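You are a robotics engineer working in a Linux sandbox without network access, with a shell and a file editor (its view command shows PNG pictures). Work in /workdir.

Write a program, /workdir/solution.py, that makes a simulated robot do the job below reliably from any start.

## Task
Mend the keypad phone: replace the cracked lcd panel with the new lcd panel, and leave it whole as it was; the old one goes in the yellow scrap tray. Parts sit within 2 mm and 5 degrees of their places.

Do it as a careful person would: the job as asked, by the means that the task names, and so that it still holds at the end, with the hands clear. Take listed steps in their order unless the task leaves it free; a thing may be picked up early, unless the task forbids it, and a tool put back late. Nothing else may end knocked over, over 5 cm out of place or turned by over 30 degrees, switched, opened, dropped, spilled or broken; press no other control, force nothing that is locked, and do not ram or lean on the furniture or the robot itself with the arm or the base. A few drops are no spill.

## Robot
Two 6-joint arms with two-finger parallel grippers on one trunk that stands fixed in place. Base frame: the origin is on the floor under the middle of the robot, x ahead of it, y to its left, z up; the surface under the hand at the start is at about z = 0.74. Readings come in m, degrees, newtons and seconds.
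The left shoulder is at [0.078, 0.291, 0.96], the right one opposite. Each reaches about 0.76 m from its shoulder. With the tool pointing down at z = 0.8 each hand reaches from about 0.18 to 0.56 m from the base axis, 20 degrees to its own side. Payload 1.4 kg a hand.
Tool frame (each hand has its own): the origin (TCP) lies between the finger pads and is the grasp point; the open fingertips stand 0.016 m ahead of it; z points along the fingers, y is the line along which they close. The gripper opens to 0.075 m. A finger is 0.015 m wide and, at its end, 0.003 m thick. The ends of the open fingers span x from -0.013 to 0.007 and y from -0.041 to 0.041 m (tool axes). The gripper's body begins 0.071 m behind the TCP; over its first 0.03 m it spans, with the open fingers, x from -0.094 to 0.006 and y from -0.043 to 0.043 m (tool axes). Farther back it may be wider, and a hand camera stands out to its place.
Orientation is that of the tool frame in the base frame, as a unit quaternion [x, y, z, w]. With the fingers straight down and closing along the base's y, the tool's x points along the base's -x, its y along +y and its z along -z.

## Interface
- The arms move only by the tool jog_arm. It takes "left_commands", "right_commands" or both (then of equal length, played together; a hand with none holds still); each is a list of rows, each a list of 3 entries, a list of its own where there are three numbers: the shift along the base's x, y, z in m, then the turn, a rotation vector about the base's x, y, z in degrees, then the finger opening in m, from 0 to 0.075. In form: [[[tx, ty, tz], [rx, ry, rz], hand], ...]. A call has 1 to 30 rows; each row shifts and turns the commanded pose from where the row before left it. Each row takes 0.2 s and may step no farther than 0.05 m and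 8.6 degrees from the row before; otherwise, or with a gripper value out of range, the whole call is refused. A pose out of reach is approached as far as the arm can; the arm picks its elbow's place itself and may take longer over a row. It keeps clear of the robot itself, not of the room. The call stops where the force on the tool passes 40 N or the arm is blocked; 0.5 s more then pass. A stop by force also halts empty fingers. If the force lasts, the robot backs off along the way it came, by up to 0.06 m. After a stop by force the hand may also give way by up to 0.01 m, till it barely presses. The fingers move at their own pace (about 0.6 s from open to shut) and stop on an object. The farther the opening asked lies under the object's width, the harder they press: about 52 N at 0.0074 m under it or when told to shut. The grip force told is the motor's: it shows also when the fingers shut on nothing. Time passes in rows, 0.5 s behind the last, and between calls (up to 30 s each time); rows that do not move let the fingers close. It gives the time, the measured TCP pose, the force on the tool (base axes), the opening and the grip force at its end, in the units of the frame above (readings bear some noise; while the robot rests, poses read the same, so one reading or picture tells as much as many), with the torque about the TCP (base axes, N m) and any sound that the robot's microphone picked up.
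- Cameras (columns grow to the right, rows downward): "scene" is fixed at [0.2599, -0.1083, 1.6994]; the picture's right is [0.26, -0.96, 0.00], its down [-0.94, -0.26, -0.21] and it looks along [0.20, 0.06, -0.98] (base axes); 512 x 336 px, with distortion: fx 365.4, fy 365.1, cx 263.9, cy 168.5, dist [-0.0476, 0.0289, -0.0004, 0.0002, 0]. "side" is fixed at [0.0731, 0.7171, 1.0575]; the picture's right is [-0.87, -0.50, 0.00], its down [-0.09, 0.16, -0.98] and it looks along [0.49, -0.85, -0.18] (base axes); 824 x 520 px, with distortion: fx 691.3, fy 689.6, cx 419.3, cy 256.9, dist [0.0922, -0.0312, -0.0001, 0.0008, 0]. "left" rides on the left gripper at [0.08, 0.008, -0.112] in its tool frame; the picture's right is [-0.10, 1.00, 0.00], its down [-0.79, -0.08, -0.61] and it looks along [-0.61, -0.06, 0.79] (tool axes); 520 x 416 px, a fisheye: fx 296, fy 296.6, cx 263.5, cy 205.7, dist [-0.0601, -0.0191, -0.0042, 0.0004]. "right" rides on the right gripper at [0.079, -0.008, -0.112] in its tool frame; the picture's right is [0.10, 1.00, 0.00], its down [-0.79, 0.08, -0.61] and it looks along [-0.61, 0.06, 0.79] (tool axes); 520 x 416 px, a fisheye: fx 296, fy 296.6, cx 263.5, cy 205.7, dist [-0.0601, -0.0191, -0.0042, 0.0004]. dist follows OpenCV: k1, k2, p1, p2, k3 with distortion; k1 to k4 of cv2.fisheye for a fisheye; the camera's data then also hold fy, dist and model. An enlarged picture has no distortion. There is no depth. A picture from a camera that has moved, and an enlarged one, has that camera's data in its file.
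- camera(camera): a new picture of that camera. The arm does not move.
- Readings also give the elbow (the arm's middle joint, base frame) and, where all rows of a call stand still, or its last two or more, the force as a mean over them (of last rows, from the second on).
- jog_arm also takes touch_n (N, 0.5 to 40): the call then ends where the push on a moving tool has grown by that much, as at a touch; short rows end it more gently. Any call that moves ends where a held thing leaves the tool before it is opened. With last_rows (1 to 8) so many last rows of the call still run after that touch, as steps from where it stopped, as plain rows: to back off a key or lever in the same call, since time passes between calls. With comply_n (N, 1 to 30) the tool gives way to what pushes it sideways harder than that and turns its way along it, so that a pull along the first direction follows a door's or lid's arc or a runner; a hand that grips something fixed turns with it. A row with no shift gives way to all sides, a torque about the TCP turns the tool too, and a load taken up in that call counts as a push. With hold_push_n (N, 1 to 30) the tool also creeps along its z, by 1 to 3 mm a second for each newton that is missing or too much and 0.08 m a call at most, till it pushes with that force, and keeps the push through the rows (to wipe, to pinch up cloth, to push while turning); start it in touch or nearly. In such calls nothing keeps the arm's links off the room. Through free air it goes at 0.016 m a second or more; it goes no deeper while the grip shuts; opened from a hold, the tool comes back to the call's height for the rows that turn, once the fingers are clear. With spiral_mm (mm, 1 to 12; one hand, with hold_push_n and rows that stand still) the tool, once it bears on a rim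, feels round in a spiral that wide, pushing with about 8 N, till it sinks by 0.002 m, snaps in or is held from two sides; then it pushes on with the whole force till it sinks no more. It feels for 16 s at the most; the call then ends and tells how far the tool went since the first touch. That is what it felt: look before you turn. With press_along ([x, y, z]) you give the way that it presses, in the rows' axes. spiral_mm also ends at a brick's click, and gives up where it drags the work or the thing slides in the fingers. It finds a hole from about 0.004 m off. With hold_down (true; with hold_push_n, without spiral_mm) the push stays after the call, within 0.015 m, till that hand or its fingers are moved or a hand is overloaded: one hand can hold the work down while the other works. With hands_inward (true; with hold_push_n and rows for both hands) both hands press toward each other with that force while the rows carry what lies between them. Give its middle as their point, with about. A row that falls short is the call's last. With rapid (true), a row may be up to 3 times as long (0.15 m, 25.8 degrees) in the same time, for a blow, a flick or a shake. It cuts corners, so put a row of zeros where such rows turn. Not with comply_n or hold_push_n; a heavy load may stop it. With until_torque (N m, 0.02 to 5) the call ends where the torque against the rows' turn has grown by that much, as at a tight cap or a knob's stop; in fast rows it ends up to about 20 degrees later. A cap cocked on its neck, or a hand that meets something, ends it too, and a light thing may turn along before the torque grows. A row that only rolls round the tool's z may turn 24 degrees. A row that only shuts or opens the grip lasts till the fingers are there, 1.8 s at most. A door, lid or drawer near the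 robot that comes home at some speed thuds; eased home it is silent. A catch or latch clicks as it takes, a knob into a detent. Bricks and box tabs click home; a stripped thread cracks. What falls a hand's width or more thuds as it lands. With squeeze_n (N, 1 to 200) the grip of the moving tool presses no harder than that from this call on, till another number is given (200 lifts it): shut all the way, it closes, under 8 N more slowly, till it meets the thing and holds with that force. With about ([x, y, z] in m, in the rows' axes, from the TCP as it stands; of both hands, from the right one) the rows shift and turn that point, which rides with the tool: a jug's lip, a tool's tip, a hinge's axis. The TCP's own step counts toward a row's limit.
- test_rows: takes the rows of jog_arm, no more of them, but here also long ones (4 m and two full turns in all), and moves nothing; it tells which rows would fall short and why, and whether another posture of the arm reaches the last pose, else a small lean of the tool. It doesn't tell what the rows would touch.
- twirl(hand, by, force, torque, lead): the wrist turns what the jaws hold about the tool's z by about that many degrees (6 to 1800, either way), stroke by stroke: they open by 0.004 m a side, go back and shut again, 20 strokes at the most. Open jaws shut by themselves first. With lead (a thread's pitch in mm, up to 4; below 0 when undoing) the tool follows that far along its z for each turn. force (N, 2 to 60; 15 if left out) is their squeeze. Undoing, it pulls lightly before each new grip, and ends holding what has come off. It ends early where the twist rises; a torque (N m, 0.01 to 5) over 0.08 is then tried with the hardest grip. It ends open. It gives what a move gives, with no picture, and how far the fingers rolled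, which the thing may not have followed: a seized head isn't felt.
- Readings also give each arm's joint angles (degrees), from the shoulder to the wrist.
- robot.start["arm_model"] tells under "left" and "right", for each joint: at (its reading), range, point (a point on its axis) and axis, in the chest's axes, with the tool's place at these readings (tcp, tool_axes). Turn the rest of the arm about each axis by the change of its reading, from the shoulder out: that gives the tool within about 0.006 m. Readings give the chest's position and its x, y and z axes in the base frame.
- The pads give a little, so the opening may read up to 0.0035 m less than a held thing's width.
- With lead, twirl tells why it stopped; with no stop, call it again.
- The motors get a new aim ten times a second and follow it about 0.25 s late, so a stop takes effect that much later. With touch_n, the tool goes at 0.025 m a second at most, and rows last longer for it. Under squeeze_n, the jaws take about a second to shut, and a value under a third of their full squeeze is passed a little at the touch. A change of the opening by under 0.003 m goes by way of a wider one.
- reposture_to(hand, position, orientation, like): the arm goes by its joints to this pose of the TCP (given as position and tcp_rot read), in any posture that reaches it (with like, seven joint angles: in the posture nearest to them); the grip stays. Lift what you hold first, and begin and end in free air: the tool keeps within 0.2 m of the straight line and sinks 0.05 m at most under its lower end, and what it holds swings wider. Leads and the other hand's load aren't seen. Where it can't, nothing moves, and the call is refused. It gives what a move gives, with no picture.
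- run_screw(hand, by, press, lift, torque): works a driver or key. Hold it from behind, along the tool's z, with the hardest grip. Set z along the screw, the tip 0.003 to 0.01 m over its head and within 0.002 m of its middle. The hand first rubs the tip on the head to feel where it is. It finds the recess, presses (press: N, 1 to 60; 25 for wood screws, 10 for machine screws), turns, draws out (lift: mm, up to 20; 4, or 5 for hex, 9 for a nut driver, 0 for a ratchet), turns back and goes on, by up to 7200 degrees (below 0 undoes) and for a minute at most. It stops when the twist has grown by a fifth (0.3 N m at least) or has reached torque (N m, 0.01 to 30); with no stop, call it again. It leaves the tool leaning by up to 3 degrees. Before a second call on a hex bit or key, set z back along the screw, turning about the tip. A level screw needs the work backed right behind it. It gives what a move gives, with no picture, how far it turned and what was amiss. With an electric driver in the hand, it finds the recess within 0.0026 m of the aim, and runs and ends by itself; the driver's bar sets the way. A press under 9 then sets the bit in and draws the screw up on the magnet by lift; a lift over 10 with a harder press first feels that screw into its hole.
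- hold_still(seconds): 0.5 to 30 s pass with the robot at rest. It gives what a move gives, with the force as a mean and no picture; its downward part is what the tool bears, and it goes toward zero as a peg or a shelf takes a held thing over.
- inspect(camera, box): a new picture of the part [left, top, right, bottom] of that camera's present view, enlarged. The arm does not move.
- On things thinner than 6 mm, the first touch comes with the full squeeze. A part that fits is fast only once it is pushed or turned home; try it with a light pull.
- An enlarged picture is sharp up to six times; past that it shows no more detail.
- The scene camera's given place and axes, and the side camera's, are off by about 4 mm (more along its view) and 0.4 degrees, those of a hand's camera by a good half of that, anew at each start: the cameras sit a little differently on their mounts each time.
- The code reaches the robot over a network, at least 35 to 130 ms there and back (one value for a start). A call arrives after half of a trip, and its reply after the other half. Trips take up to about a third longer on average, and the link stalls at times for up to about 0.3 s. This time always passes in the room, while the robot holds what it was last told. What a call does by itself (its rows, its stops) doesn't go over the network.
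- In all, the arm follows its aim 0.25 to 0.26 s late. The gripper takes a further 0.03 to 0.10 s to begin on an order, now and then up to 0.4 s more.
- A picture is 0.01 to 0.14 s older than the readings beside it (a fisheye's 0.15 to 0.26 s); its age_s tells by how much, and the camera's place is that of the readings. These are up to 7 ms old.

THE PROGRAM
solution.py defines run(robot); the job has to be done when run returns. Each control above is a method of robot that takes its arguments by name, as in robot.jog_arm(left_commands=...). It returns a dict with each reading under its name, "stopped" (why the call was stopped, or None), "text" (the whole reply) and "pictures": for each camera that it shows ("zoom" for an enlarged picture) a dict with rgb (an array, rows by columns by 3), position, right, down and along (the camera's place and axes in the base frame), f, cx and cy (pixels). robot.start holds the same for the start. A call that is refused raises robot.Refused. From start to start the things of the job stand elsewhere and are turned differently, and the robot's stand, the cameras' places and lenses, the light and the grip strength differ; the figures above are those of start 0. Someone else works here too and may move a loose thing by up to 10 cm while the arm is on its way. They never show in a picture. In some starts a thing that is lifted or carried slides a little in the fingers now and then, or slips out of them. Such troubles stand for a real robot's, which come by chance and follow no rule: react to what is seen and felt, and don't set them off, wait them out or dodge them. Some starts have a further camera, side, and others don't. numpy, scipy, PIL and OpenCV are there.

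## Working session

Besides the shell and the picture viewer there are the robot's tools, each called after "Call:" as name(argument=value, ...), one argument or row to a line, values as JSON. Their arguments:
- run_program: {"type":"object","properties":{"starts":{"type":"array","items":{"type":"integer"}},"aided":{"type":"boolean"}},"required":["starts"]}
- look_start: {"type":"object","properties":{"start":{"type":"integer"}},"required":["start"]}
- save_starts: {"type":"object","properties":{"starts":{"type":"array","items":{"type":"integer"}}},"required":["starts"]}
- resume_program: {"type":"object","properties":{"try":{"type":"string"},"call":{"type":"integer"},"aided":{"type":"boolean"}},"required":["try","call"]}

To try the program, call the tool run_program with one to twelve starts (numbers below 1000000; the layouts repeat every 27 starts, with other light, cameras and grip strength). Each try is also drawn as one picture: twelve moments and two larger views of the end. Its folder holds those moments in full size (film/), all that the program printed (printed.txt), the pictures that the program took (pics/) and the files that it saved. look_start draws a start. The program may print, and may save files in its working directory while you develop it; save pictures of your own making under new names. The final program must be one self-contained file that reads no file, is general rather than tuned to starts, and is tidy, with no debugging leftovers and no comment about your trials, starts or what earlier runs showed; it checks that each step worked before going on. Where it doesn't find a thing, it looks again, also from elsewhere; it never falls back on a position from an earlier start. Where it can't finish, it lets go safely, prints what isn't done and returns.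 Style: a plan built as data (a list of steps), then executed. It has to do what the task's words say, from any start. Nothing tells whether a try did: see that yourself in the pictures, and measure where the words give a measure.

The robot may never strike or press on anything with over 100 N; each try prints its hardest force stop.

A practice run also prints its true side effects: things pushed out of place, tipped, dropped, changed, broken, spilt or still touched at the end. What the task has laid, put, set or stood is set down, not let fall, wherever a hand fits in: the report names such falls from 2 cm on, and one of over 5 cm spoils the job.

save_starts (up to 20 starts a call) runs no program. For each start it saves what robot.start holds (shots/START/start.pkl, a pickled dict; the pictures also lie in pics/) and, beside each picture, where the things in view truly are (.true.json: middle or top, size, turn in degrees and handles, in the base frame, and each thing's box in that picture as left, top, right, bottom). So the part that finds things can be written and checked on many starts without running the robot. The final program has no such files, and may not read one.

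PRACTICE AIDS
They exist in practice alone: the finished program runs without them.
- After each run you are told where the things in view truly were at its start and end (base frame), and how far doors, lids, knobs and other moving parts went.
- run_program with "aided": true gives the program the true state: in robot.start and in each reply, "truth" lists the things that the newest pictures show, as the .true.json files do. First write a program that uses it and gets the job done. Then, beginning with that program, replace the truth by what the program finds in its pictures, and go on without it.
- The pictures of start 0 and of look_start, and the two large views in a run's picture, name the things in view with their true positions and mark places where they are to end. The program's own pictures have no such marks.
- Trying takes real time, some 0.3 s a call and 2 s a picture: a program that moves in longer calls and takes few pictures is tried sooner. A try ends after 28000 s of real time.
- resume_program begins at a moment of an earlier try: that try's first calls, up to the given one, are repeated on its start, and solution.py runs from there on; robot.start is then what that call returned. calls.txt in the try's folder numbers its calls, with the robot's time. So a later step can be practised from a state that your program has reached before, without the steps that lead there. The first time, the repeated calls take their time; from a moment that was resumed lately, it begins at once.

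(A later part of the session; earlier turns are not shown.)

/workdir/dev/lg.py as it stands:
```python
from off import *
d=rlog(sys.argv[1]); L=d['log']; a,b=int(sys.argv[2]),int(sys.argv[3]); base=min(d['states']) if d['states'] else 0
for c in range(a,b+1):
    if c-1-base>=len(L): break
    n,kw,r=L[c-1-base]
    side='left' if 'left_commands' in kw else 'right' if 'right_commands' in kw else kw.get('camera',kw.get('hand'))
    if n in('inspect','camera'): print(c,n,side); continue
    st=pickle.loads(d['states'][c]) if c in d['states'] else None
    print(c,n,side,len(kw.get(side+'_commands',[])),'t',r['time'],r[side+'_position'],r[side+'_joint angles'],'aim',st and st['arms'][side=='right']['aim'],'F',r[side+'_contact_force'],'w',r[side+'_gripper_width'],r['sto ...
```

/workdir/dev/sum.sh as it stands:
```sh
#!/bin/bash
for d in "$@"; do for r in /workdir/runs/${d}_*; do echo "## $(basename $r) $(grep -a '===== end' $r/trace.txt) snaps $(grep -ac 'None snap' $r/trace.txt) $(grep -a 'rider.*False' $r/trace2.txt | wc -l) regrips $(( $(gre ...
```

Call:
run_program(
  starts=[40,41,42,43,44,45,46,47,48,49,50,51],
)

```text
start 40: the program ran to its end; ended at 424 s after 308 calls; force stops 0; side effects: none; picture: runs/055_start40/film.png
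truly, at the start (base frame, m): new lcd panel middle [0.506, -0.023, 0.742], turned -77.0 degrees; front housing middle [0.53, 0.143, 0.768], turned -90.0 degrees; rear housing middle [0.53, 0.143, 0.772], turned -90.0 degrees; red back cover middle [0.53, 0.143, 0.777], turned -90.0 degrees; scrap tray top [0.624, -0.035, 0.744], turned -63.0 degrees; purple cell middle [0.455, -0.183, 0.772], turned 98.0 degrees; purple cell middle [0.455, -0.233, 0.772], turned 145.0 degrees; purple cell middle [0.505, -0.182, 0.772], turned -90.0 degrees; purple cell middle [0.455, -0.282, 0.772], turned -168.0 degrees; purple cell middle [0.505, -0.233, 0.772], turned -43.0 degrees; purple cell middle [0.505, -0.282, 0.772], turned 4.0 degrees; purple cell middle [0.455, -0.333, 0.772], turned -121.0 degrees; purple cell middle [0.505, -0.333, 0.772], turned 51.0 degrees; yellow scrap tray middle [0.624, -0.035, 0.752], turned -63.0 degrees
truly, at the end (base frame, m): new lcd panel middle [0.53, 0.118, 0.767], turned -90.0 degrees; front housing middle [0.53, 0.143, 0.768], turned -90.0 degrees; rear housing middle [0.53, 0.143, 0.772], turned -90.0 degrees; red back cover middle [0.53, 0.143, 0.777], turned -90.0 degrees; cracked lcd panel middle [0.62, -0.038, 0.746], turned -155.0 degrees; scrap tray top [0.624, -0.035, 0.744], turned -63.0 degrees; purple cell middle [0.455, -0.333, 0.772], turned -121.0 degrees; purple cell middle [0.455, -0.282, 0.772], turned -168.0 degrees; purple cell middle [0.505, -0.333, 0.772], turned 51.0 degrees; power bank base middle [0.515, -0.453, 0.794], turned -90.0 degrees; purple cell middle [0.455, -0.233, 0.772], turned 145.0 degrees; purple cell middle [0.505, -0.282, 0.772], turned 4.0 degrees; purple cell middle [0.455, -0.183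, 0.772], turned 98.0 degrees; purple cell middle [0.505, -0.233, 0.772], turned -43.0 degrees

start 41: the program ran to its end; ended at 512 s after 354 calls; force stops 0; side effects: none; picture: runs/055_start41/film.png
truly, at the start (base frame, m): new lcd panel middle [0.448, -0.047, 0.742], turned -57.0 degrees; front housing middle [0.53, 0.042, 0.768], turned -90.0 degrees; rear housing middle [0.53, 0.042, 0.772], turned -90.0 degrees; red back cover middle [0.53, 0.042, 0.777], turned -90.0 degrees; scrap tray top [0.575, -0.107, 0.744], turned -96.0 degrees; purple cell middle [0.455, -0.283, 0.772], turned 98.0 degrees; purple cell middle [0.455, -0.333, 0.772], turned 145.0 degrees; purple cell middle [0.505, -0.283, 0.772], turned -90.0 degrees; purple cell middle [0.505, -0.333, 0.772], turned -43.0 degrees; purple cell middle [0.455, -0.383, 0.772], turned -168.0 degrees; yellow scrap tray middle [0.575, -0.107, 0.752], turned -96.0 degrees; purple cell middle [0.505, -0.383, 0.772], turned 4.0 degrees; purple cell middle [0.455, -0.433, 0.772], turned -121.0 degrees; purple cell middle [0.505, -0.433, 0.772], turned 51.0 degrees; blue control board middle [0.59, -0.358, 0.755], turned -92.0 degrees
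truly, at the end (base frame, m): new lcd panel middle [0.53, 0.018, 0.767], turned -90.0 degrees; front housing middle [0.53, 0.042, 0.768], turned -90.0 degrees; rear housing middle [0.53, 0.042, 0.772], turned -90.0 degrees; red back cover middle [0.53, 0.042, 0.777], turned -90.0 degrees; cracked lcd panel middle [0.559, -0.114, 0.746], turned -159.0 degrees; scrap tray top [0.565, -0.108, 0.744], turned -98.0 degrees; purple cell middle [0.455, -0.433, 0.772], turned -121.0 degrees; purple cell middle [0.455, -0.383, 0.772], turned -168.0 degrees; purple cell middle [0.455, -0.333, 0.772], turned 145.0 degrees; purple cell middle [0.505, -0.433, 0.772], turned 51.0 degrees; purple cell middle [0.455, -0.283, 0.772], turned 98.0 degrees; purple cell middle [0.505, -0.383, 0.772], turned 4.0 degrees; purple cell middle [0.505, -0.333, 0.772], turned -43.0 degrees; power bank base middle [0.515, -0.553, 0.794], turned -90.0 degrees; purple cell middle [0.505, -0.283, 0.772], turned -90.0 degrees
put the cracked panel in the scrap tray: the right hand does not get to where the cracked panel is to lie

start 42: the program ran to its end; ended at 380 s after 269 calls; force stops 0; side effects: none; picture: runs/055_start42/film.png
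truly, at the start (base frame, m): new lcd panel middle [0.442, 0.072, 0.742], turned -106.0 degrees; front housing middle [0.53, 0.142, 0.768], turned -90.0 degrees; rear housing middle [0.53, 0.142, 0.772], turned -90.0 degrees; red back cover middle [0.53, 0.142, 0.777], turned -90.0 degrees; scrap tray top [0.646, 0.013, 0.744], turned -92.0 degrees; purple cell middle [0.455, -0.183, 0.772], turned 98.0 degrees; purple cell middle [0.455, -0.233, 0.772], turned 145.0 degrees; purple cell middle [0.505, -0.183, 0.772], turned -90.0 degrees; purple cell middle [0.455, -0.283, 0.772], turned -168.0 degrees; purple cell middle [0.505, -0.233, 0.772], turned -43.0 degrees; purple cell middle [0.505, -0.283, 0.772], turned 4.0 degrees; purple cell middle [0.455, -0.333, 0.772], turned -121.0 degrees; purple cell middle [0.505, -0.333, 0.772], turned 51.0 degrees; yellow scrap tray middle [0.646, 0.013, 0.752], turned -92.0 degrees
truly, at the end (base frame, m): new lcd panel middle [0.53, 0.119, 0.767], turned -90.0 degrees; front housing middle [0.53, 0.142, 0.768], turned -90.0 degrees; rear housing middle [0.53, 0.142, 0.772], turned -90.0 degrees; red back cover middle [0.53, 0.142, 0.777], turned -90.0 degrees; cracked lcd panel middle [0.65, 0.016, 0.746], turned 154.0 degrees; scrap tray top [0.646, 0.013, 0.744], turned -92.0 degrees; purple cell middle [0.455, -0.333, 0.772], turned -121.0 degrees; purple cell middle [0.455, -0.283, 0.772], turned -168.0 degrees; power bank base middle [0.515, -0.453, 0.794], turned -90.0 degrees; purple cell middle [0.505, -0.333, 0.772], turned 51.0 degrees; purple cell middle [0.455, -0.233, 0.772], turned 145.0 degrees; purple cell middle [0.505, -0.283, 0.772], turned 4.0 degrees; purple cell middle [0.455, -0.183, 0.772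], turned 98.0 degrees; purple cell middle [0.505, -0.233, 0.772], turned -43.0 degrees

start 43: the program ran to its end; ended at 491 s after 357 calls; force stops 0; side effects: none; picture: runs/055_start43/film.png
truly, at the start (base frame, m): new lcd panel middle [0.43, -0.149, 0.742], turned -105.0 degrees; front housing middle [0.53, 0.042, 0.768], turned -90.0 degrees; rear housing middle [0.53, 0.042, 0.772], turned -90.0 degrees; red back cover middle [0.53, 0.042, 0.777], turned -90.0 degrees; scrap tray top [0.571, -0.118, 0.744], turned -65.0 degrees; purple cell middle [0.455, -0.283, 0.772], turned 98.0 degrees; purple cell middle [0.455, -0.333, 0.772], turned 145.0 degrees; purple cell middle [0.505, -0.283, 0.772], turned -90.0 degrees; purple cell middle [0.505, -0.333, 0.772], turned -43.0 degrees; purple cell middle [0.455, -0.383, 0.772], turned -168.0 degrees; yellow scrap tray middle [0.571, -0.118, 0.752], turned -65.0 degrees; purple cell middle [0.505, -0.383, 0.772], turned 4.0 degrees; purple cell middle [0.455, -0.433, 0.772], turned -121.0 degrees; purple cell middle [0.505, -0.433, 0.772], turned 51.0 degrees; blue control board middle [0.59, -0.358, 0.755], turned -92.0 degrees
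truly, at the end (base frame, m): new lcd panel middle [0.53, 0.018, 0.767], turned -90.0 degrees; front housing middle [0.53, 0.042, 0.768], turned -90.0 degrees; rear housing middle [0.53, 0.042, 0.772], turned -90.0 degrees; red back cover middle [0.53, 0.042, 0.777], turned -90.0 degrees; cracked lcd panel middle [0.565, -0.12, 0.746], turned -160.0 degrees; scrap tray top [0.571, -0.118, 0.744], turned -65.0 degrees; purple cell middle [0.455, -0.433, 0.772], turned -121.0 degrees; purple cell middle [0.455, -0.383, 0.772], turned -168.0 degrees; purple cell middle [0.455, -0.333, 0.772], turned 145.0 degrees; purple cell middle [0.505, -0.433, 0.772], turned 51.0 degrees; purple cell middle [0.455, -0.283, 0.772], turned 98.0 degrees; purple cell middle [0.505, -0.383, 0.772], turned 4.0 degrees; purple cell middle [0.505, -0.333, 0.772], turned -43.0 degrees; power bank base middle [0.515, -0.553, 0.794], turned -90.0 degrees; purple cell middle [0.505, -0.283, 0.772], turned -90.0 degrees
snap the cover on: the cover is not where it was

start 44: the program ran to its end; ended at 447 s after 309 calls; force stops 0; side effects: none; picture: runs/055_start44/film.png
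truly, at the start (base frame, m): new lcd panel middle [0.437, -0.04, 0.742], turned -60.0 degrees; front housing middle [0.53, 0.042, 0.768], turned -90.0 degrees; rear housing middle [0.53, 0.042, 0.772], turned -90.0 degrees; red back cover middle [0.53, 0.042, 0.777], turned -90.0 degrees; scrap tray top [0.612, -0.168, 0.744], turned -79.0 degrees; purple cell middle [0.455, -0.283, 0.772], turned 98.0 degrees; purple cell middle [0.455, -0.333, 0.772], turned 145.0 degrees; purple cell middle [0.505, -0.283, 0.772], turned -90.0 degrees; purple cell middle [0.505, -0.333, 0.772], turned -43.0 degrees; purple cell middle [0.455, -0.383, 0.772], turned -168.0 degrees; purple cell middle [0.505, -0.383, 0.772], turned 4.0 degrees; yellow scrap tray middle [0.612, -0.168, 0.752], turned -79.0 degrees; purple cell middle [0.455, -0.433, 0.772], turned -121.0 degrees; purple cell middle [0.505, -0.433, 0.772], turned 51.0 degrees; blue control board middle [0.59, -0.358, 0.755], turned -92.0 degrees
truly, at the end (base frame, m): new lcd panel middle [0.53, 0.018, 0.767], turned -90.0 degrees; front housing middle [0.53, 0.042, 0.768], turned -90.0 degrees; rear housing middle [0.53, 0.042, 0.772], turned -90.0 degrees; red back cover middle [0.53, 0.042, 0.777], turned -90.0 degrees; cracked lcd panel middle [0.607, -0.17, 0.746], turned -166.0 degrees; scrap tray top [0.612, -0.168, 0.744], turned -79.0 degrees; purple cell middle [0.455, -0.433, 0.772], turned -121.0 degrees; purple cell middle [0.455, -0.383, 0.772], turned -168.0 degrees; purple cell middle [0.455, -0.333, 0.772], turned 145.0 degrees; purple cell middle [0.505, -0.433, 0.772], turned 51.0 degrees; purple cell middle [0.455, -0.283, 0.772], turned 98.0 degrees; purple cell middle [0.505, -0.383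, 0.772], turned 4.0 degrees; purple cell middle [0.505, -0.333, 0.772], turned -43.0 degrees; power bank base middle [0.515, -0.553, 0.794], turned -90.0 degrees; purple cell middle [0.505, -0.283, 0.772], turned -90.0 degrees

start 45: the program ran to its end; ended at 606 s after 413 calls; force stops 0; side effects: none; picture: runs/055_start45/film.png
truly, at the start (base frame, m): new lcd panel middle [0.609, -0.138, 0.742], turned -80.0 degrees; front housing middle [0.53, 0.042, 0.768], turned -90.0 degrees; rear housing middle [0.53, 0.042, 0.772], turned -90.0 degrees; red back cover middle [0.53, 0.042, 0.777], turned -90.0 degrees; scrap tray top [0.369, 0.008, 0.744], turned 17.0 degrees; purple cell middle [0.455, -0.283, 0.772], turned 98.0 degrees; yellow scrap tray middle [0.369, 0.008, 0.752], turned 17.0 degrees; purple cell middle [0.455, -0.333, 0.772], turned 145.0 degrees; purple cell middle [0.505, -0.283, 0.772], turned -90.0 degrees; purple cell middle [0.505, -0.333, 0.772], turned -43.0 degrees; purple cell middle [0.455, -0.383, 0.772], turned -168.0 degrees; purple cell middle [0.505, -0.383, 0.772], turned 4.0 degrees; purple cell middle [0.455, -0.433, 0.772], turned -121.0 degrees; purple cell middle [0.505, -0.433, 0.772], turned 51.0 degrees; blue control board middle [0.59, -0.358, 0.755], turned -92.0 degrees
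truly, at the end (base frame, m): new lcd panel middle [0.53, 0.018, 0.767], turned -90.0 degrees; front housing middle [0.53, 0.042, 0.768], turned -90.0 degrees; rear housing middle [0.53, 0.042, 0.772], turned -90.0 degrees; red back cover middle [0.53, 0.042, 0.777], turned -90.0 degrees; cracked lcd panel middle [0.364, 0.006, 0.746], turned 135.0 degrees; scrap tray top [0.372, 0.004, 0.744], turned 21.0 degrees; purple cell middle [0.455, -0.433, 0.772], turned -121.0 degrees; purple cell middle [0.455, -0.383, 0.772], turned -168.0 degrees; purple cell middle [0.455, -0.333, 0.772], turned 145.0 degrees; purple cell middle [0.505, -0.433, 0.772], turned 51.0 degrees; purple cell middle [0.455, -0.283, 0.772], turned 98.0 degrees; purple cell middle [0.505, -0.383, 0.772], turned 4.0 degrees; purple cell middle [0.505, -0.333, 0.772], turned -43.0 degrees; power bank base middle [0.515, -0.553, 0.794], turned -90.0 degrees; purple cell middle [0.505, -0.283, 0.772], turned -90.0 degrees
take out the board: the left arm was stopped: stopped in row 24 (left hand): the held thing left the tool; the commanded pose is now the measured one

start 46: the program ran to its end; ended at 601 s after 441 calls; force stops 0; side effects: none; picture: runs/055_start46/film.png
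truly, at the start (base frame, m): new lcd panel middle [0.41, -0.064, 0.742], turned -101.0 degrees; front housing middle [0.53, 0.042, 0.768], turned -90.0 degrees; rear housing middle [0.53, 0.042, 0.772], turned -90.0 degrees; red back cover middle [0.53, 0.042, 0.777], turned -90.0 degrees; scrap tray top [0.595, -0.143, 0.744], turned -108.0 degrees; purple cell middle [0.455, -0.283, 0.772], turned 98.0 degrees; purple cell middle [0.505, -0.283, 0.772], turned -90.0 degrees; purple cell middle [0.455, -0.333, 0.772], turned 145.0 degrees; purple cell middle [0.505, -0.333, 0.772], turned -43.0 degrees; purple cell middle [0.455, -0.383, 0.772], turned -168.0 degrees; yellow scrap tray middle [0.595, -0.143, 0.752], turned -108.0 degrees; purple cell middle [0.505, -0.383, 0.772], turned 4.0 degrees; purple cell middle [0.455, -0.433, 0.772], turned -121.0 degrees; purple cell middle [0.505, -0.433, 0.772], turned 51.0 degrees; blue control board middle [0.59, -0.358, 0.755], turned -92.0 degrees
truly, at the end (base frame, m): new lcd panel middle [0.53, 0.018, 0.767], turned -90.0 degrees; front housing middle [0.53, 0.042, 0.768], turned -90.0 degrees; rear housing middle [0.53, 0.042, 0.772], turned -90.0 degrees; red back cover middle [0.53, 0.042, 0.777], turned -90.0 degrees; cracked lcd panel middle [0.586, -0.149, 0.746], turned -162.0 degrees; scrap tray top [0.595, -0.143, 0.744], turned -108.0 degrees; purple cell middle [0.455, -0.433, 0.772], turned -121.0 degrees; purple cell middle [0.455, -0.383, 0.772], turned -168.0 degrees; purple cell middle [0.455, -0.333, 0.772], turned 145.0 degrees; purple cell middle [0.505, -0.433, 0.772], turned 51.0 degrees; purple cell middle [0.455, -0.283, 0.772], turned 98.0 degrees; purple cell middle [0.505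, -0.383, 0.772], turned 4.0 degrees; purple cell middle [0.505, -0.333, 0.772], turned -43.0 degrees; power bank base middle [0.515, -0.553, 0.794], turned -90.0 degrees; purple cell middle [0.505, -0.283, 0.772], turned -90.0 degrees
snap the rear housing on: no hand can take the rear housing where it has to go

start 47: the program ran to its end; ended at 453 s after 334 calls; force stops 0; side effects: none; picture: runs/055_start47/film.png
truly, at the start (base frame, m): new lcd panel middle [0.42, -0.043, 0.742], turned -91.0 degrees; front housing middle [0.53, 0.042, 0.768], turned -90.0 degrees; rear housing middle [0.53, 0.042, 0.772], turned -90.0 degrees; red back cover middle [0.53, 0.042, 0.777], turned -90.0 degrees; scrap tray top [0.575, -0.122, 0.744], turned 118.0 degrees; purple cell middle [0.455, -0.283, 0.772], turned 98.0 degrees; purple cell middle [0.505, -0.283, 0.772], turned -90.0 degrees; purple cell middle [0.455, -0.333, 0.772], turned 145.0 degrees; yellow scrap tray middle [0.575, -0.122, 0.752], turned 118.0 degrees; purple cell middle [0.505, -0.333, 0.772], turned -43.0 degrees; purple cell middle [0.455, -0.383, 0.772], turned -168.0 degrees; purple cell middle [0.505, -0.383, 0.772], turned 4.0 degrees; purple cell middle [0.455, -0.433, 0.772], turned -121.0 degrees; purple cell middle [0.505, -0.433, 0.772], turned 51.0 degrees; blue control board middle [0.59, -0.358, 0.755], turned -92.0 degrees
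truly, at the end (base frame, m): new lcd panel middle [0.53, 0.018, 0.767], turned -90.0 degrees; front housing middle [0.53, 0.042, 0.768], turned -90.0 degrees; rear housing middle [0.53, 0.042, 0.772], turned -90.0 degrees; red back cover middle [0.53, 0.042, 0.777], turned -90.0 degrees; cracked lcd panel middle [0.565, -0.126, 0.746], turned -162.0 degrees; scrap tray top [0.575, -0.122, 0.744], turned 118.0 degrees; purple cell middle [0.455, -0.433, 0.772], turned -121.0 degrees; purple cell middle [0.455, -0.383, 0.772], turned -168.0 degrees; purple cell middle [0.455, -0.333, 0.772], turned 145.0 degrees; purple cell middle [0.505, -0.433, 0.772], turned 51.0 degrees; purple cell middle [0.455, -0.283, 0.772], turned 98.0 degrees; purple cell middle [0.505, -0.383, 0.772], turned 4.0 degrees; purple cell middle [0.505, -0.333, 0.772], turned -43.0 degrees; power bank base middle [0.515, -0.553, 0.794], turned -90.0 degrees; purple cell middle [0.505, -0.283, 0.772], turned -90.0 degrees
put the cracked panel in the scrap tray: the right arm was stopped: stopped in row 28 (right hand): the held thing left the tool; the commanded pose is now the measured one

start 48: the program ran to its end; ended at 721 s after 525 calls; force stops 0; side effects: none; picture: runs/055_start48/film.png
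truly, at the start (base frame, m): new lcd panel middle [0.585, -0.036, 0.742], turned -111.0 degrees; front housing middle [0.53, 0.092, 0.768], turned -90.0 degrees; rear housing middle [0.53, 0.092, 0.772], turned -90.0 degrees; red back cover middle [0.53, 0.092, 0.777], turned -90.0 degrees; scrap tray top [0.391, 0.053, 0.744], turned 24.0 degrees; yellow scrap tray middle [0.391, 0.053, 0.752], turned 24.0 degrees; purple cell middle [0.455, -0.233, 0.772], turned 98.0 degrees; purple cell middle [0.455, -0.283, 0.772], turned 145.0 degrees; purple cell middle [0.505, -0.233, 0.772], turned -90.0 degrees; purple cell middle [0.505, -0.283, 0.772], turned -43.0 degrees; purple cell middle [0.455, -0.333, 0.772], turned -168.0 degrees; purple cell middle [0.505, -0.333, 0.772], turned 4.0 degrees; purple cell middle [0.455, -0.383, 0.772], turned -121.0 degrees
truly, at the end (base frame, m): new lcd panel middle [0.53, 0.068, 0.767], turned -90.0 degrees; front housing middle [0.53, 0.092, 0.768], turned -90.0 degrees; rear housing middle [0.53, 0.092, 0.772], turned -90.0 degrees; red back cover middle [0.53, 0.092, 0.777], turned -90.0 degrees; cracked lcd panel middle [0.383, 0.056, 0.746], turned 143.0 degrees; scrap tray top [0.391, 0.053, 0.744], turned 24.0 degrees; purple cell middle [0.455, -0.383, 0.772], turned -121.0 degrees; purple cell middle [0.455, -0.333, 0.772], turned -168.0 degrees; purple cell middle [0.455, -0.283, 0.772], turned 145.0 degrees; purple cell middle [0.505, -0.383, 0.772], turned 51.0 degrees; power bank base middle [0.515, -0.503, 0.794], turned -90.0 degrees; purple cell middle [0.505, -0.333, 0.772], turned 4.0 degrees; purple cell middle [0.455, -0.233, 0.772], turned 98.0 degrees; purple cell middle [0.505, -0.283, 0.772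], turned -43.0 degrees; purple cell middle [0.505, -0.233, 0.772], turned -90.0 degrees
take off the rear housing: the left arm was stopped: stopped in row 18 (left hand): the held thing left the tool; the commanded pose is now the measured one
take off the rear housing: the fingers do not get beside the rear housing
take off the rear housing: the fingers missed the rear housing
fit the new panel: the new panel is not where it was

start 49: the program ran to its end; ended at 506 s after 419 calls; force stops 0; side effects: none; picture: runs/055_start49/film.png
truly, at the start (base frame, m): new lcd panel middle [0.534, -0.025, 0.742], turned -53.0 degrees; front housing middle [0.53, 0.143, 0.768], turned -90.0 degrees; rear housing middle [0.53, 0.143, 0.772], turned -90.0 degrees; red back cover middle [0.53, 0.143, 0.777], turned -90.0 degrees; scrap tray top [0.387, 0.174, 0.744], turned -116.0 degrees; yellow scrap tray middle [0.387, 0.174, 0.752], turned -116.0 degrees; purple cell middle [0.455, -0.183, 0.772], turned 98.0 degrees; purple cell middle [0.455, -0.233, 0.772], turned 145.0 degrees; purple cell middle [0.505, -0.182, 0.772], turned -90.0 degrees; purple cell middle [0.455, -0.282, 0.772], turned -168.0 degrees; purple cell middle [0.505, -0.233, 0.772], turned -43.0 degrees; purple cell middle [0.505, -0.282, 0.772], turned 4.0 degrees; purple cell middle [0.455, -0.333, 0.772], turned -121.0 degrees; purple cell middle [0.505, -0.333, 0.772], turned 51.0 degrees; blue control board middle [0.59, -0.257, 0.755], turned -92.0 degrees
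truly, at the end (base frame, m): new lcd panel middle [0.53, 0.118, 0.767], turned -90.0 degrees; green main board middle [0.53, 0.142, 0.771], turned -90.0 degrees; tiny loudspeaker middle [0.53, 0.104, 0.772], turned -90.0 degrees; camera module middle [0.53, 0.123, 0.773], turned -90.0 degrees; front housing middle [0.53, 0.142, 0.768], turned -90.0 degrees; rear housing middle [0.289, 0.231, 0.745], turned -90.0 degrees; red back cover middle [0.289, 0.231, 0.75], turned -90.0 degrees; cracked lcd panel middle [0.382, 0.175, 0.746], turned 159.0 degrees; scrap tray top [0.387, 0.174, 0.744], turned -116.0 degrees; yellow scrap tray middle [0.387, 0.174, 0.752], turned -116.0 degrees; purple cell middle [0.455, -0.333, 0.772], turned -121.0 degrees; leaflet middle [0.829, 0.077, 0.873], turned -91.0 degrees; purple cell middle [0.455, -0.282, 0.772], turned -168.0 degrees; power bank base middle [0.515, -0.453, 0.794], turned -90.0 degrees; purple cell middle [0.505, -0.333, 0.772], turned 51.0 degrees; purple cell middle [0.455, -0.233, 0.772], turned 145.0 degrees
take off the rear housing: the rear housing is not where it was
fit the new panel: the new panel is not where it was
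snap the rear housing on: the rear housing is not where it was
snap the rear housing on: the rear housing lies badly for that grip
snap the rear housing on: the fingers do not get beside the rear housing
snap the rear housing on: the rear housing is not where it was
snap the rear housing on: the rear housing is not where it was
snap the rear housing on: the rear housing is not where it was
snap the rear housing on: the rear housing is not where it was
not done: snap the rear housing on

start 50: the program ran to its end; ended at 400 s after 293 calls; force stops 0; side effects: none; picture: runs/055_start50/film.png
truly, at the start (base frame, m): new lcd panel middle [0.391, 0.052, 0.742], turned -107.0 degrees; front housing middle [0.53, 0.142, 0.768], turned -90.0 degrees; rear housing middle [0.53, 0.142, 0.772], turned -90.0 degrees; red back cover middle [0.53, 0.142, 0.777], turned -90.0 degrees; scrap tray top [0.582, -0.082, 0.744], turned -71.0 degrees; purple cell middle [0.455, -0.183, 0.772], turned 98.0 degrees; purple cell middle [0.455, -0.233, 0.772], turned 145.0 degrees; purple cell middle [0.505, -0.183, 0.772], turned -90.0 degrees; purple cell middle [0.455, -0.283, 0.772], turned -168.0 degrees; purple cell middle [0.505, -0.233, 0.772], turned -43.0 degrees; purple cell middle [0.505, -0.283, 0.772], turned 4.0 degrees; purple cell middle [0.455, -0.333, 0.772], turned -121.0 degrees; yellow scrap tray middle [0.582, -0.082, 0.752], turned -71.0 degrees; purple cell middle [0.505, -0.333, 0.772], turned 51.0 degrees
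truly, at the end (base frame, m): new lcd panel middle [0.53, 0.118, 0.767], turned -90.0 degrees; front housing middle [0.53, 0.142, 0.768], turned -90.0 degrees; rear housing middle [0.53, 0.142, 0.772], turned -90.0 degrees; red back cover middle [0.53, 0.142, 0.777], turned -90.0 degrees; cracked lcd panel middle [0.576, -0.086, 0.746], turned -157.0 degrees; scrap tray top [0.582, -0.082, 0.744], turned -71.0 degrees; purple cell middle [0.455, -0.333, 0.772], turned -121.0 degrees; purple cell middle [0.455, -0.283, 0.772], turned -168.0 degrees; power bank base middle [0.515, -0.453, 0.794], turned -90.0 degrees; purple cell middle [0.505, -0.333, 0.772], turned 51.0 degrees; purple cell middle [0.455, -0.233, 0.772], turned 145.0 degrees; purple cell middle [0.505, -0.283, 0.772], turned 4.0 degrees; purple cell middle [0.455, -0.183, 0.772], turned 98.0 degrees; purple cell middle [0.505, -0.233, 0.772], turned -43.0 degrees

start 51: the program ran to its end; ended at 412 s after 297 calls; force stops 0; side effects: none; picture: runs/055_start51/film.png
truly, at the start (base frame, m): new lcd panel middle [0.441, -0.026, 0.742], turned -120.0 degrees; front housing middle [0.53, 0.042, 0.768], turned -90.0 degrees; rear housing middle [0.53, 0.042, 0.772], turned -90.0 degrees; red back cover middle [0.53, 0.042, 0.777], turned -90.0 degrees; scrap tray top [0.606, -0.141, 0.744], turned -113.0 degrees; purple cell middle [0.455, -0.283, 0.772], turned 98.0 degrees; purple cell middle [0.505, -0.283, 0.772], turned -90.0 degrees; purple cell middle [0.455, -0.333, 0.772], turned 145.0 degrees; purple cell middle [0.505, -0.333, 0.772], turned -43.0 degrees; purple cell middle [0.455, -0.383, 0.772], turned -168.0 degrees; yellow scrap tray middle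 [0.606, -0.141, 0.752], turned -113.0 degrees; purple cell middle [0.505, -0.383, 0.772], turned 4.0 degrees; purple cell middle [0.455, -0.433, 0.772], turned -121.0 degrees; purple cell middle [0.505, -0.433, 0.772], turned 51.0 degrees; blue control board middle [0.59, -0.358, 0.755], turned -92.0 degrees
truly, at the end (base frame, m): new lcd panel middle [0.53, 0.018, 0.767], turned -90.0 degrees; front housing middle [0.53, 0.042, 0.768], turned -90.0 degrees; rear housing middle [0.53, 0.042, 0.772], turned -90.0 degrees; red back cover middle [0.53, 0.042, 0.777], turned -90.0 degrees; cracked lcd panel middle [0.598, -0.149, 0.746], turned -164.0 degrees; scrap tray top [0.606, -0.141, 0.744], turned -113.0 degrees; purple cell middle [0.455, -0.433, 0.772], turned -121.0 degrees; purple cell middle [0.455, -0.383, 0.772], turned -168.0 degrees; purple cell middle [0.455, -0.333, 0.772], turned 145.0 degrees; purple cell middle [0.505, -0.433, 0.772], turned 51.0 degrees; purple cell middle [0.455, -0.283, 0.772], turned 98.0 degrees; purple cell middle [0.505, -0.383, 0.772], turned 4.0 degrees; purple cell middle [0.505, -0.333, 0.772], turned -43.0 degrees; power bank base middle [0.515, -0.553, 0.794], turned -90.0 degrees; purple cell middle [0.505, -0.283, 0.772], turned -90.0 degrees
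```

```bash
cd /workdir && sq() { sed 's/  */ /g; s/\[ /[/g'; }; sed -n '10,62p' runs/055_start49/trace.txt | sq | cut -c1-190
```

```text
search scrap tray 0.95 [390.00 172.00 740.00] 150.0
search new panel 0.94 [536.00 -26.00 740.00] 37.5
 outline 0.92 [541.88 -28.47 724.42] 36.32 1.23
 sync right 0.89 158 [1.23 -7.21 -5.51 -1.66 1.87 -3.27]
 sync left 0.84 154 [3.06 -2.43 1.69 -0.71 -0.28 -0.92]
===== take off the cover n 17
direct 0.52 left (270, 0)
PICK cover left (270, 0) n 17
 sync left 0.95 146 [0.95 0.48 -0.01 0.56 -0.07 0.25]
 see cover 0.81 87 moved [0.22 0.00 -0.30 0.11 0.21 -0.08] at [533.36 140.41 773.70] tilt 0.23 seat [0.22 0.00 -0.30 0.11 0.21 -0.08]
 sync left 0.94 122 [-0.04 0.46 -0.25 0.00 -0.02 0.12]
 see cover 0.91 96 moved [0.04 0.04 -0.23 -0.02 0.12 0.03] at [533.39 140.44 773.46] tilt 0.34 seat [0.26 0.04 -0.54 0.09 0.33 -0.05]
 lined [0.41 0.38 -0.84 -0.07 0.08 -0.05] n 28
 sync left 0.94 121 [0.21 -0.14 -0.35 -0.15 0.01 -0.03]
 see cover 0.9 95 moved [-0.00 0.04 -0.07 -0.17 0.09 0.01] at [533.39 140.49 773.39] tilt 0.43 seat [0.26 0.08 -0.61 -0.08 0.42 -0.04]
 grip 47.4 n 31 [-0.16 -0.04 1.19 -0.11 0.06 0.14]
 [call 32] None pop
 load cover 0.88 78 w 47.4 moved [0.01 0.01 0.16 0.02 -0.07 0.00] held [-0.01 0.21 0.12 0.08 -0.08 -0.09]
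SET DOWN cover [284.00 230.00 740.00] n 34
 load cover 0.84 75 w 47.4 moved [-0.04 -0.09 0.14 -0.09 -0.01 0.05] held [0.02 0.29 -0.02 0.17 -0.07 -0.15]
 land 8.95 8.95 z 745.94 ahead [-0.02 3.32 0.44 -0.49 0.02 -0.01] lag 1.55 push 0.46 F [-0.6, 2.2, 14.6]
 see cover 0.93 100 moved [-0.04 0.20 5.84 0.02 0.52 0.05] at [291.18 228.98 745.84] tilt 0.52 seat 
===== take off the rear housing n 44
direct 2.0 left (270, 0)
PICK rear housing left (270, 0) n 44
 sync left 0.96 162 [0.09 0.85 0.49 0.14 -0.06 0.08]
 poor 0.59 [533.30 140.08 758.03]
 wide 0.62 117 [533.28 139.90 758.41]
 see rear housing 0.62 117 moved [0.15 -0.50 -8.59 1.68 0.11 -0.07] at [533.28 139.90 758.41] tilt 1.69 seat [0.15 -0.50 -8.59 1.68 0.11 -0.07]
TROUBLE take off the rear housing the rear housing is not where it was n 47
search rear housing 0.58 [538.00 140.00 740.00] 0.0
 outline 0.55 [541.37 142.40 745.33] -1.12 6.81
search rear housing 0.56 [660.00 312.00 740.00] 0.0
 outline 0.54 [666.96 325.91 735.35] 0.49 3.82
search rear housing 0.56 [662.00 336.00 740.00] 180.0
 outline 0.53 [670.94 339.34 730.30] -177.46 16.35
search rear housing 0.59 [494.00 -172.00 740.00] -105.0
 outline 0.5 [506.48 -199.83 712.20] -74.79 11.62
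search rear housing 0.59 [534.00 156.00 740.00] -52.5
 outline 0.23 [526.93 163.30 740.22] -72.22 3.05
search rear housing 0.57 [460.00 -200.00 740.00] 180.0
 outline 0.43 [446.98 -138.00 768.18] -177.84 8.3
search rear housing 0.64 [544.00 170.00 740.00] -82.5
 outline 0.5 [516.00 168.35 758.71] -78.15 11.11
search rear housing 0.57 [496.00 284.00 740.00] 90.0
 outline 0.74 [497.98 300.37 733.38] 89.13 7.11
search rear housing 0.56 [546.00 -4.00 740.00] 120.0
 outline 0.76 [540.20 3.71 749.97] 128.1 3.38
search rear housing 0.6 [458.00 332.00 740.00] 180.0
 outline 0.55 [462.62 323.45 737.34] 179.83 1.11
search rear housing 0.59 [490.00 292.00 740.00] -90.0
 outline 0.63 [509.20 291.99 738.67] -90.24 22.54
search rear housing 0.56 [490.00 370.00 740.00] 90.0
```

```bash
cd /workdir && dev/sum.sh 054 055 | cut -c1-150; sq() { sed 's/  */ /g; s/\[ /[/g'; }; echo; for r in runs/047_* runs/048_* runs/054_* runs/055_*; do grep -a -m1 "load cover" $r/trace.txt | sq | sed 's/.*held \[[^ ]* [^ ]* \([^ ]*\).*/\1/'; done | sort -n | tr '\n' ' '
```

```text
## 054_start39 ===== end n 315 snaps 2 0 regrips -1
TROUBLE fit the new panel the new panel is not where it was n 152
## 055_start40 ===== end n 308 snaps 2 0 regrips 0
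## 055_start41 ===== end n 354 snaps 2 0 regrips 0
TROUBLE put the cracked panel in the scrap tray the right hand does not get to where the cracked panel is to lie n 142
## 055_start42 ===== end n 269 snaps 2 0 regrips 0
## 055_start43 ===== end n 357 snaps 2 0 regrips -1
TROUBLE snap the cover on the cover is not where it was n 319
## 055_start44 ===== end n 309 snaps 2 0 regrips 0
## 055_start45 ===== end n 413 snaps 2 2 regrips 0
TROUBLE take out the board the left arm was stopped: stopped in row 24 (left hand): the held thing left the tool; the commanded pose is now the measur
SHOVE board -3.04 left [-11.87 -67.40   0.00] 90.0 [0.99 0.11 0.00] n 110
SHOVE board 1.06 right [-11.87  67.40   0.00] 180.0 [-0.90 -0.43  0.00] n 125
SHOVE board 1.62 right [-11.87  67.40   0.00] -90.0 [-0.91 -0.41  0.00] n 141
SHOVE board 2.0 left [-34.20 -30.46   0.00] -90.0 [ 0.43 -0.90  0.00] n 158
## 055_start46 ===== end n 441 snaps 2 0 regrips 0
TROUBLE snap the rear housing on no hand can take the rear housing where it has to go n 273
## 055_start47 ===== end n 334 snaps 3 0 regrips 0
TROUBLE put the cracked panel in the scrap tray the right arm was stopped: stopped in row 28 (right hand): the held thing left the tool; the commanded
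## 055_start48 ===== end n 525 snaps 2 0 regrips -3
TROUBLE take off the rear housing the left arm was stopped: stopped in row 18 (left hand): the held thing left the tool; the commanded pose is now the
TROUBLE take off the rear housing the fingers do not get beside the rear housing n 183
TROUBLE take off the rear housing the fingers missed the rear housing n 235
SHOVE rear housing -11.64 left [-13.44 -70.00   0.00] 90.0 [-0.05  1.00  0.00] n 239
TROUBLE fit the new panel the new panel is not where it was n 345
## 055_start49  snaps 0 0 regrips -5
TROUBLE take off the rear housing the rear housing is not where it was n 47
TROUBLE fit the new panel the new panel is not where it was n 139
TROUBLE snap the rear housing on the rear housing is not where it was n 243
TROUBLE snap the rear housing on the rear housing lies badly for that grip n 277
TROUBLE snap the rear housing on the fingers do not get beside the rear housing n 301
TROUBLE snap the rear housing on the rear housing is not where it was n 306
TROUBLE snap the rear housing on the rear housing is not where it was n 379
TROUBLE snap the rear housing on the rear housing is not where it was n 403
TROUBLE snap the rear housing on the rear housing is not where it was n 419
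GAVE UP
## 055_start50 ===== end n 293 snaps 2 0 regrips 0
## 055_start51 ===== end n 297 snaps 2 0 regrips 0

-0.01 0.12 0.55 0.76 0.89 1.03 1.16 1.19 1.22 1.33 1.37 1.44 1.51 1.60 1.68 1.97 2.01 2.05 2.31 2.36 2.40 2.44 2.70 2.72 2.89 3.42 3.89 
```

```bash
cd /workdir && sq() { sed 's/  */ /g; s/\[ /[/g'; }; grep -a -B9 -A14 "TROUBLE" runs/055_start41/trace.txt | sq | cut -c1-170; echo; grep -a -B8 -A8 "TROUBLE" runs/055_start46/trace.txt | sq | cut -c1-170
```

```text
 see cracked panel 0.95 80 moved [-0.42 0.17 0.47 -0.00 -0.01 0.06] at [348.43 1.71 742.33] tilt 0.58 seat 
 land 6 6 z 741.29 ahead [0.12 2.72 -0.05 0.06 0.01 0.01] lag 1.36 push 1.41 F [-1.3, -2.7, 5.5]
 see cracked panel 0.9 76 moved [0.13 -1.03 -1.25 -0.14 0.09 -0.13] at [348.56 0.68 741.08] tilt 0.68 seat 
 landed [2.31 0.18 0.23 0.33 0.13 -0.19] turned [-0.14 0.09 -0.13] n 124
 grip 34.1 n 126 [-1.92 0.57 0.07 -0.12 -0.09 0.11]
 load cracked panel 0.91 58 w 33.9 moved [0.35 -0.01 0.96 0.77 -0.17 -0.28] held [-0.02 1.98 -0.74 -0.03 -0.44 0.07]
 see scrap tray 0.96 0 moved [18.95 5.51 0.00 0.00 0.00 1.41] at [600.95 -96.49 740.00] tilt 0.0 seat 
SET DOWN cracked panel [594.02 -102.53 748.78] n 130
 load cracked panel 0.84 53 w 33.9 moved [-0.04 -0.01 0.04 0.08 0.46 0.07] held [-0.01 2.02 -0.77 0.37 -0.69 0.07]
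TROUBLE put the cracked panel in the scrap tray the right hand does not get to where the cracked panel is to lie n 142
SET DOWN cracked panel [350.00 0.00 740.00] n 147
 load cracked panel 0.94 58 w 33.8 moved [-0.09 -0.04 0.46 -3.23 3.02 0.09] held [0.03 2.17 -1.07 4.79 -0.60 -0.03]
 land 8.12 8.12 z 741.61 ahead [-0.07 2.41 1.09 -1.12 -0.02 0.00] lag 1.8 push 0.85 F [-2.8, -3.2, 7.8]
 see cracked panel 0.93 78 moved [3.73 -2.14 2.05 -0.33 0.07 0.11] at [354.03 -1.12 742.05] tilt 0.34 seat 
TIDY cracked panel [-183.65 -47.69 2.05] [-0.34 -0.06 -43.96] left (270, 5) crowding 0 n 163
direct 1.8 right (270, -15)
PICK cracked panel right (270, -15) n 163
 see cracked panel 0.96 81 moved [-1.67 1.08 -0.02 0.25 0.29 -0.32] at [352.35 -0.03 742.03] tilt 0.36 seat 
 see cracked panel 0.96 81 moved [-1.13 0.99 -0.25 0.24 0.16 0.10] at [351.22 0.96 741.78] tilt 0.54 seat 
 lined [-1.30 -0.24 -0.59 0.08 -0.27 -0.00] n 174
 see cracked panel 0.83 70 moved [-0.34 0.14 0.25 -0.38 -0.65 -0.01] at [350.88 1.10 742.03] tilt 0.25 seat 
 land 6 6 z 742.01 ahead [-0.10 2.87 0.16 -0.13 0.01 -0.01] lag 1.59 push 1.41 F [-2.7, -3.9, 7.8]
 see cracked panel 0.9 76 moved [-0.92 0.13 -1.54 0.17 0.47 0.09] at [349.96 1.23 740.49] tilt 0.34 seat 
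 landed [-0.28 0.10 0.17 0.35 -0.34 -0.06] turned [0.17 0.47 0.09] n 177

 sync left 0.98 157 [0.65 0.79 0.95 0.01 -0.04 0.07]
 home? [0.35 -0.43 1.52 0.14 -0.44 0.64 0.35 -0.35 1.44 0.14 -0.35 0.56]
 sync left 0.85 154 [1.12 1.14 -0.12 -0.01 0.06 0.14]
 see board 0.93 136 moved [0.25 -0.03 -0.10 0.40 0.83 -0.02] at [520.87 52.90 768.40] tilt 0.92 seat [0.25 -0.03 -0.10 0.40 0.83 -0.02]
 home? [0.23 -0.02 -0.16 0.28 -0.03 0.58 0.23 -0.04 -0.78 0.27 -0.04 -0.04]
===== snap the rear housing on n 273
direct -571.33 left (270, 14)
relay 2.0 -663.73 [304.00 -248.00 740.00] -120.0 right (270, 0) right (270, 0)
TROUBLE snap the rear housing on no hand can take the rear housing where it has to go n 273
search rear housing 0.89 [408.00 -188.00 740.00] -45.0
 outline 0.86 [413.09 -200.25 729.72] -43.99 0.77
search rear housing 0.71 [434.00 -156.00 740.00] 142.5
 outline 0.66 [463.43 -212.97 683.91] 137.18 3.02
search rear housing 0.59 [302.00 226.00 740.00] 135.0
 outline 0.29 [322.91 206.72 716.43] 151.74 22.53
direct -554.12 left (270, 14)
relay 2.0 2.0 [408.00 -20.00 740.00] -60.0 right (270, 0) left (270, 0)
```

```bash
cd /workdir && sq() { sed 's/  */ /g; s/\[ /[/g'; }; grep -a "direct\|relay\|PICK\|SET\|=====" runs/055_start46/trace.txt | sq | cut -c1-150; echo; awk '($1>=129 && $1<=146)' runs/055_start41/trace2.txt | sq | cut -c1-170; cd dev; python3 lg.py 055_start41 128 143 | sq | cut -c1-220
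```

```text
===== find the phone, the scrap tray and the new panel n 0
===== take off the cover n 15
direct 2.0 left (270, 0)
PICK cover left (270, 0) n 15
SET DOWN cover [336.00 -142.00 740.00] n 28
===== take off the rear housing n 36
direct -303.27 left (270, 14)
relay -252.07 2.0 [400.00 -184.00 740.00] -30.0 left (270, 14) right (270, 0)
PICK rear housing left (270, 14) n 36
SET DOWN rear housing [400.00 -184.00 740.00] n 53
PICK rear housing right (270, 0) n 69
SET DOWN rear housing [412.00 -192.00 740.00] n 86
===== take out the board n 96
direct 2.0 left (270, 0, -2)
PICK board left (270, 0, -2) n 96
SET DOWN board [438.00 36.00 740.00] n 146
===== put the cracked panel in the scrap tray n 154
direct -649.25 right (270, 5)
relay 2.0 1.8 [360.00 -18.00 740.00] -120.0 left (270, 5) right (270, -15)
PICK cracked panel left (270, 5) n 154
SET DOWN cracked panel [360.00 -18.00 740.00] n 170
PICK cracked panel right (270, -15) n 178
SET DOWN cracked panel [580.83 -136.20 746.40] n 195
===== fit the new panel n 208
direct 1.12 left (270, 17)
PICK new panel left (270, 17) n 208
===== put the board back n 246
direct 2.0 left (270, 0, -2)
PICK board left (270, 0, -2) n 246
===== snap the rear housing on n 273
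direct -571.33 left (270, 14)
relay 2.0 -663.73 [304.00 -248.00 740.00] -120.0 right (270, 0) right (270, 0)
direct -554.12 left (270, 14)
relay 2.0 2.0 [408.00 -20.00 740.00] -60.0 right (270, 0) left (270, 0)
PICK rear housing right (270, 0) n 283
SET DOWN rear housing [408.00 -20.00 740.00] n 298
PICK rear housing left (270, 0) n 306
===== snap the cover on n 379
direct 2.0 left (270, 0)
PICK cover left (270, 0) n 379
===== draw the hands clear n 440
===== end n 441

129 go [0.04 -1.37 3.52 -1.73 0.21 -0.03] [-1.00 1.00 -1.00 1.00 1.00 -1.00] [-0.12 -0.12 -0.31 0.17 -0.03 -0.04] [0.28 1.51 0.74 0.97 0.57 0.90]
131 go [-0.02 0.57 -0.13 -0.25 0.11 -0.05] [-1.00 0.89 1.00 -1.00 1.00 -0.14] [-0.12 -0.32 -0.11 -0.03 0.02 -0.04] [0.28 1.31 0.54 0.77 0.61 0.90]
132 pulse [39.57 0.34 60.36 0.31 10.21 -0.12] [0.06 4.27 4.95 0.00 0.37 0.00]
133 done [0.06 0.68 2.73 -0.51 0.10 0.02] [0.95 2.74 1.14 1.39 1.36 1.01] [-0.14 -0.25 -0.27 0.07 0.03 -0.04]
133 pulse [25.35 -0.18 42.65 0.24 7.31 -0.06] [0.00 4.90 0.00 1.37 0.26 0.00]
134 done [-0.02 0.57 -0.35 0.34 0.11 -0.00] [0.95 2.94 1.14 1.38 1.33 1.01] [-0.14 -0.15 -0.17 0.07 0.02 -0.04]
134 pulse [23.20 0.27 39.23 0.13 6.75 -0.07] [0.00 4.53 0.00 1.18 0.12 0.00]
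135 done [0.05 0.62 0.53 0.13 0.01 -0.01] [0.95 3.12 1.14 1.48 1.38 1.01] [-0.14 -0.05 -0.33 0.12 0.05 -0.04]
135 pulse [17.16 -0.22 31.81 0.13 5.47 -0.00] [0.00 3.71 0.00 0.57 0.19 0.00]
136 done [-0.06 0.79 -0.60 0.40 -0.01 0.01] [0.95 3.26 1.14 1.37 1.46 1.01] [-0.14 0.02 -0.15 0.06 0.09 -0.04]
136 pulse [15.03 0.21 27.65 0.13 4.89 -0.07] [0.00 3.24 0.00 0.49 0.11 0.04]
137 done [0.00 0.39 -0.59 0.33 0.10 -0.00] [0.95 3.45 1.14 1.29 1.43 1.05] [-0.14 0.13 0.03 0.02 0.07 -0.02]
137 pulse [14.90 0.50 26.82 0.04 4.76 -0.07] [0.00 2.70 0.91 0.00 0.00 0.00]
138 done [0.01 0.55 -0.90 0.46 -0.00 -0.02] [0.95 3.65 1.37 1.29 1.43 1.05] [-0.14 0.23 0.16 -0.12 0.07 -0.02]
138 pulse [15.03 0.39 25.84 0.04 4.64 -0.04] [0.00 2.32 1.46 -0.29 0.00 0.00]
139 done [-0.02 0.90 -1.80 1.10 -0.09 0.02] [0.95 3.75 1.60 1.52 1.43 1.05] [-0.14 0.29 0.28 -0.25 0.07 -0.02]
139 pulse [15.33 0.29 25.73 0.13 4.43 -0.07] [0.04 2.19 1.71 -0.42 0.15 0.00]
140 done [0.02 -0.54 1.19 -0.78 0.08 0.00] [0.95 4.01 1.50 1.26 1.43 1.05] [-0.14 0.43 0.22 -0.11 0.07 -0.02]
140 pulse [15.13 0.35 25.35 0.05 4.57 -0.06] [0.00 2.24 1.52 -0.27 0.00 -0.04]
141 done [0.03 -0.07 0.10 -0.02 -0.01 -0.01] [0.95 4.28 1.73 1.37 1.43 1.06] [-0.14 0.57 0.35 -0.16 0.07 -0.03]
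141 pulse [15.01 0.03 25.53 0.06 4.56 -0.01] [0.00 2.27 1.51 -0.31 0.09 0.00]
142 done [-0.05 -0.10 0.31 -0.19 0.01 0.01] [0.95 4.54 1.92 1.35 1.49 1.06] [-0.14 0.72 0.45 -0.16 0.10 -0.03]
145 go [0.07 -0.84 -0.57 0.29 0.09 0.03] [-0.00 -1.00 -1.00 1.00 -0.00 -0.00] [-0.14 0.72 0.45 -0.16 0.10 -0.03] [0.28 1.31 0.51 0.82 0.64 0.90]
146 go [0.00 -0.75 -0.75 -0.27 0.08 -0.01] [1.00 -1.00 -1.00 1.00 0.55 0.14] [-0.14 0.55 0.34 -0.10 0.10 -0.03] [0.28 1.48 0.62 0.88 0.64 0.90]
128 inspect right
129 jog_arm right 28 t 194.2 [0.5698, -0.1099, 0.8183] [20.1, 73.3, 0.0, 24.5, 67.0, 89.3, 1.5] aim [20.04 71.84 27.73 65.45 89.47 1.41] F [4.0, 1.3, 0.9] w 0.0339 []
130 inspect right
131 jog_arm right 9 t 197.0 [0.5808, -0.1068, 0.8] [20.0, 72.3, 0.0, 31.2, 58.7, 89.4, 1.5] aim [19.92 72.50 30.94 58.43 89.51 1.41] F [0.5, 0.4, 0.3] w 0.0339 []
132 inspect right
133 jog_arm right 2 t 198.4 [0.5697, -0.1106, 0.7806] [20.1, 72.9, 0.0, 33.9, 58.2, 89.5, 1.5] aim [19.95 72.96 32.25 58.64 89.51 1.46] F [-2.2, -0.7, -1.4] w 0.0339 []
134 jog_arm right 2 t 199.4 [0.5684, -0.1116, 0.7769] [20.1, 73.5, 0.0, 33.6, 58.6, 89.6, 1.5] aim [19.98 73.86 33.64 58.61 89.58 1.48] F [0.5, -0.2, -0.3] w 0.0339 []
135 jog_arm right 2 t 200.3 [0.5635, -0.1129, 0.7688] [20.1, 74.1, 0.0, 34.1, 58.7, 89.6, 1.5] aim [19.96 74.54 33.39 58.93 89.65 1.47] F [-6.0, -1.8, 0.4] w 0.0339 []
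136 jog_arm right 2 t 201.3 [0.5622, -0.114, 0.7644] [20.1, 74.9, 0.0, 33.5, 59.1, 89.6, 1.5] aim [20.01 75.26 33.76 58.99 89.71 1.46] F [-2.5, -1.4, 0.3] w 0.0338 []
137 jog_arm right 2 t 202.3 [0.5622, -0.1143, 0.7636] [20.1, 75.3, 0.0, 32.9, 59.4, 89.7, 1.5] aim [19.95 76.12 33.34 59.32 89.73 1.49] F [-4.6, -2.0, 1.5] w 0.0338 []
138 jog_arm right 2 t 203.3 [0.5625, -0.1141, 0.7625] [20.1, 75.8, 0.0, 32.0, 59.9, 89.7, 1.5] aim [19.95 76.61 33.33 59.43 89.77 1.49] F [-5.1, -1.0, 3.3] w 0.0338 []
139 jog_arm right 2 t 204.3 [0.5628, -0.1139, 0.7624] [20.1, 76.7, 0.0, 30.2, 61.0, 89.6, 1.5] aim [19.96 77.27 32.91 59.60 89.76 1.47] F [-7.8, -3.1, 1.7] w 0.0338 []
140 jog_arm right 2 t 205.3 [0.5626, -0.114, 0.7621] [20.1, 76.2, 0.0, 31.4, 60.2, 89.7, 1.5] aim [19.96 78.22 31.42 60.50 89.76 1.49] F [-4.1, -0.6, 5.2] w 0.0338 []
141 jog_arm right 2 t 206.3 [0.5624, -0.1137, 0.7622] [20.1, 76.1, 0.0, 31.5, 60.2, 89.7, 1.5] aim [19.96 77.82 32.43 59.94 89.76 1.47] F [-3.5, -1.7, 4.0] w 0.0338 []
142 jog_arm right 2 t 207.3 [0.5623, -0.1143, 0.7617] [20.1, 76.0, 0.0, 31.8, 60.0, 89.7, 1.5] aim [19.99 77.90 32.64 59.84 89.80 1.48] F [-7.8, -2.2, 3.6] w 0.0338 []
143 jog_arm right 1 t 208.1 [0.5624, -0.1141, 0.7619] [20.1, 76.2, 0.0, 31.5, 60.2, 89.7, 1.5] aim [19.99 77.90 32.64 59.84 89.80 1.48] F [-6.7, -2.6, 3.5] w 0.0338 []
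```

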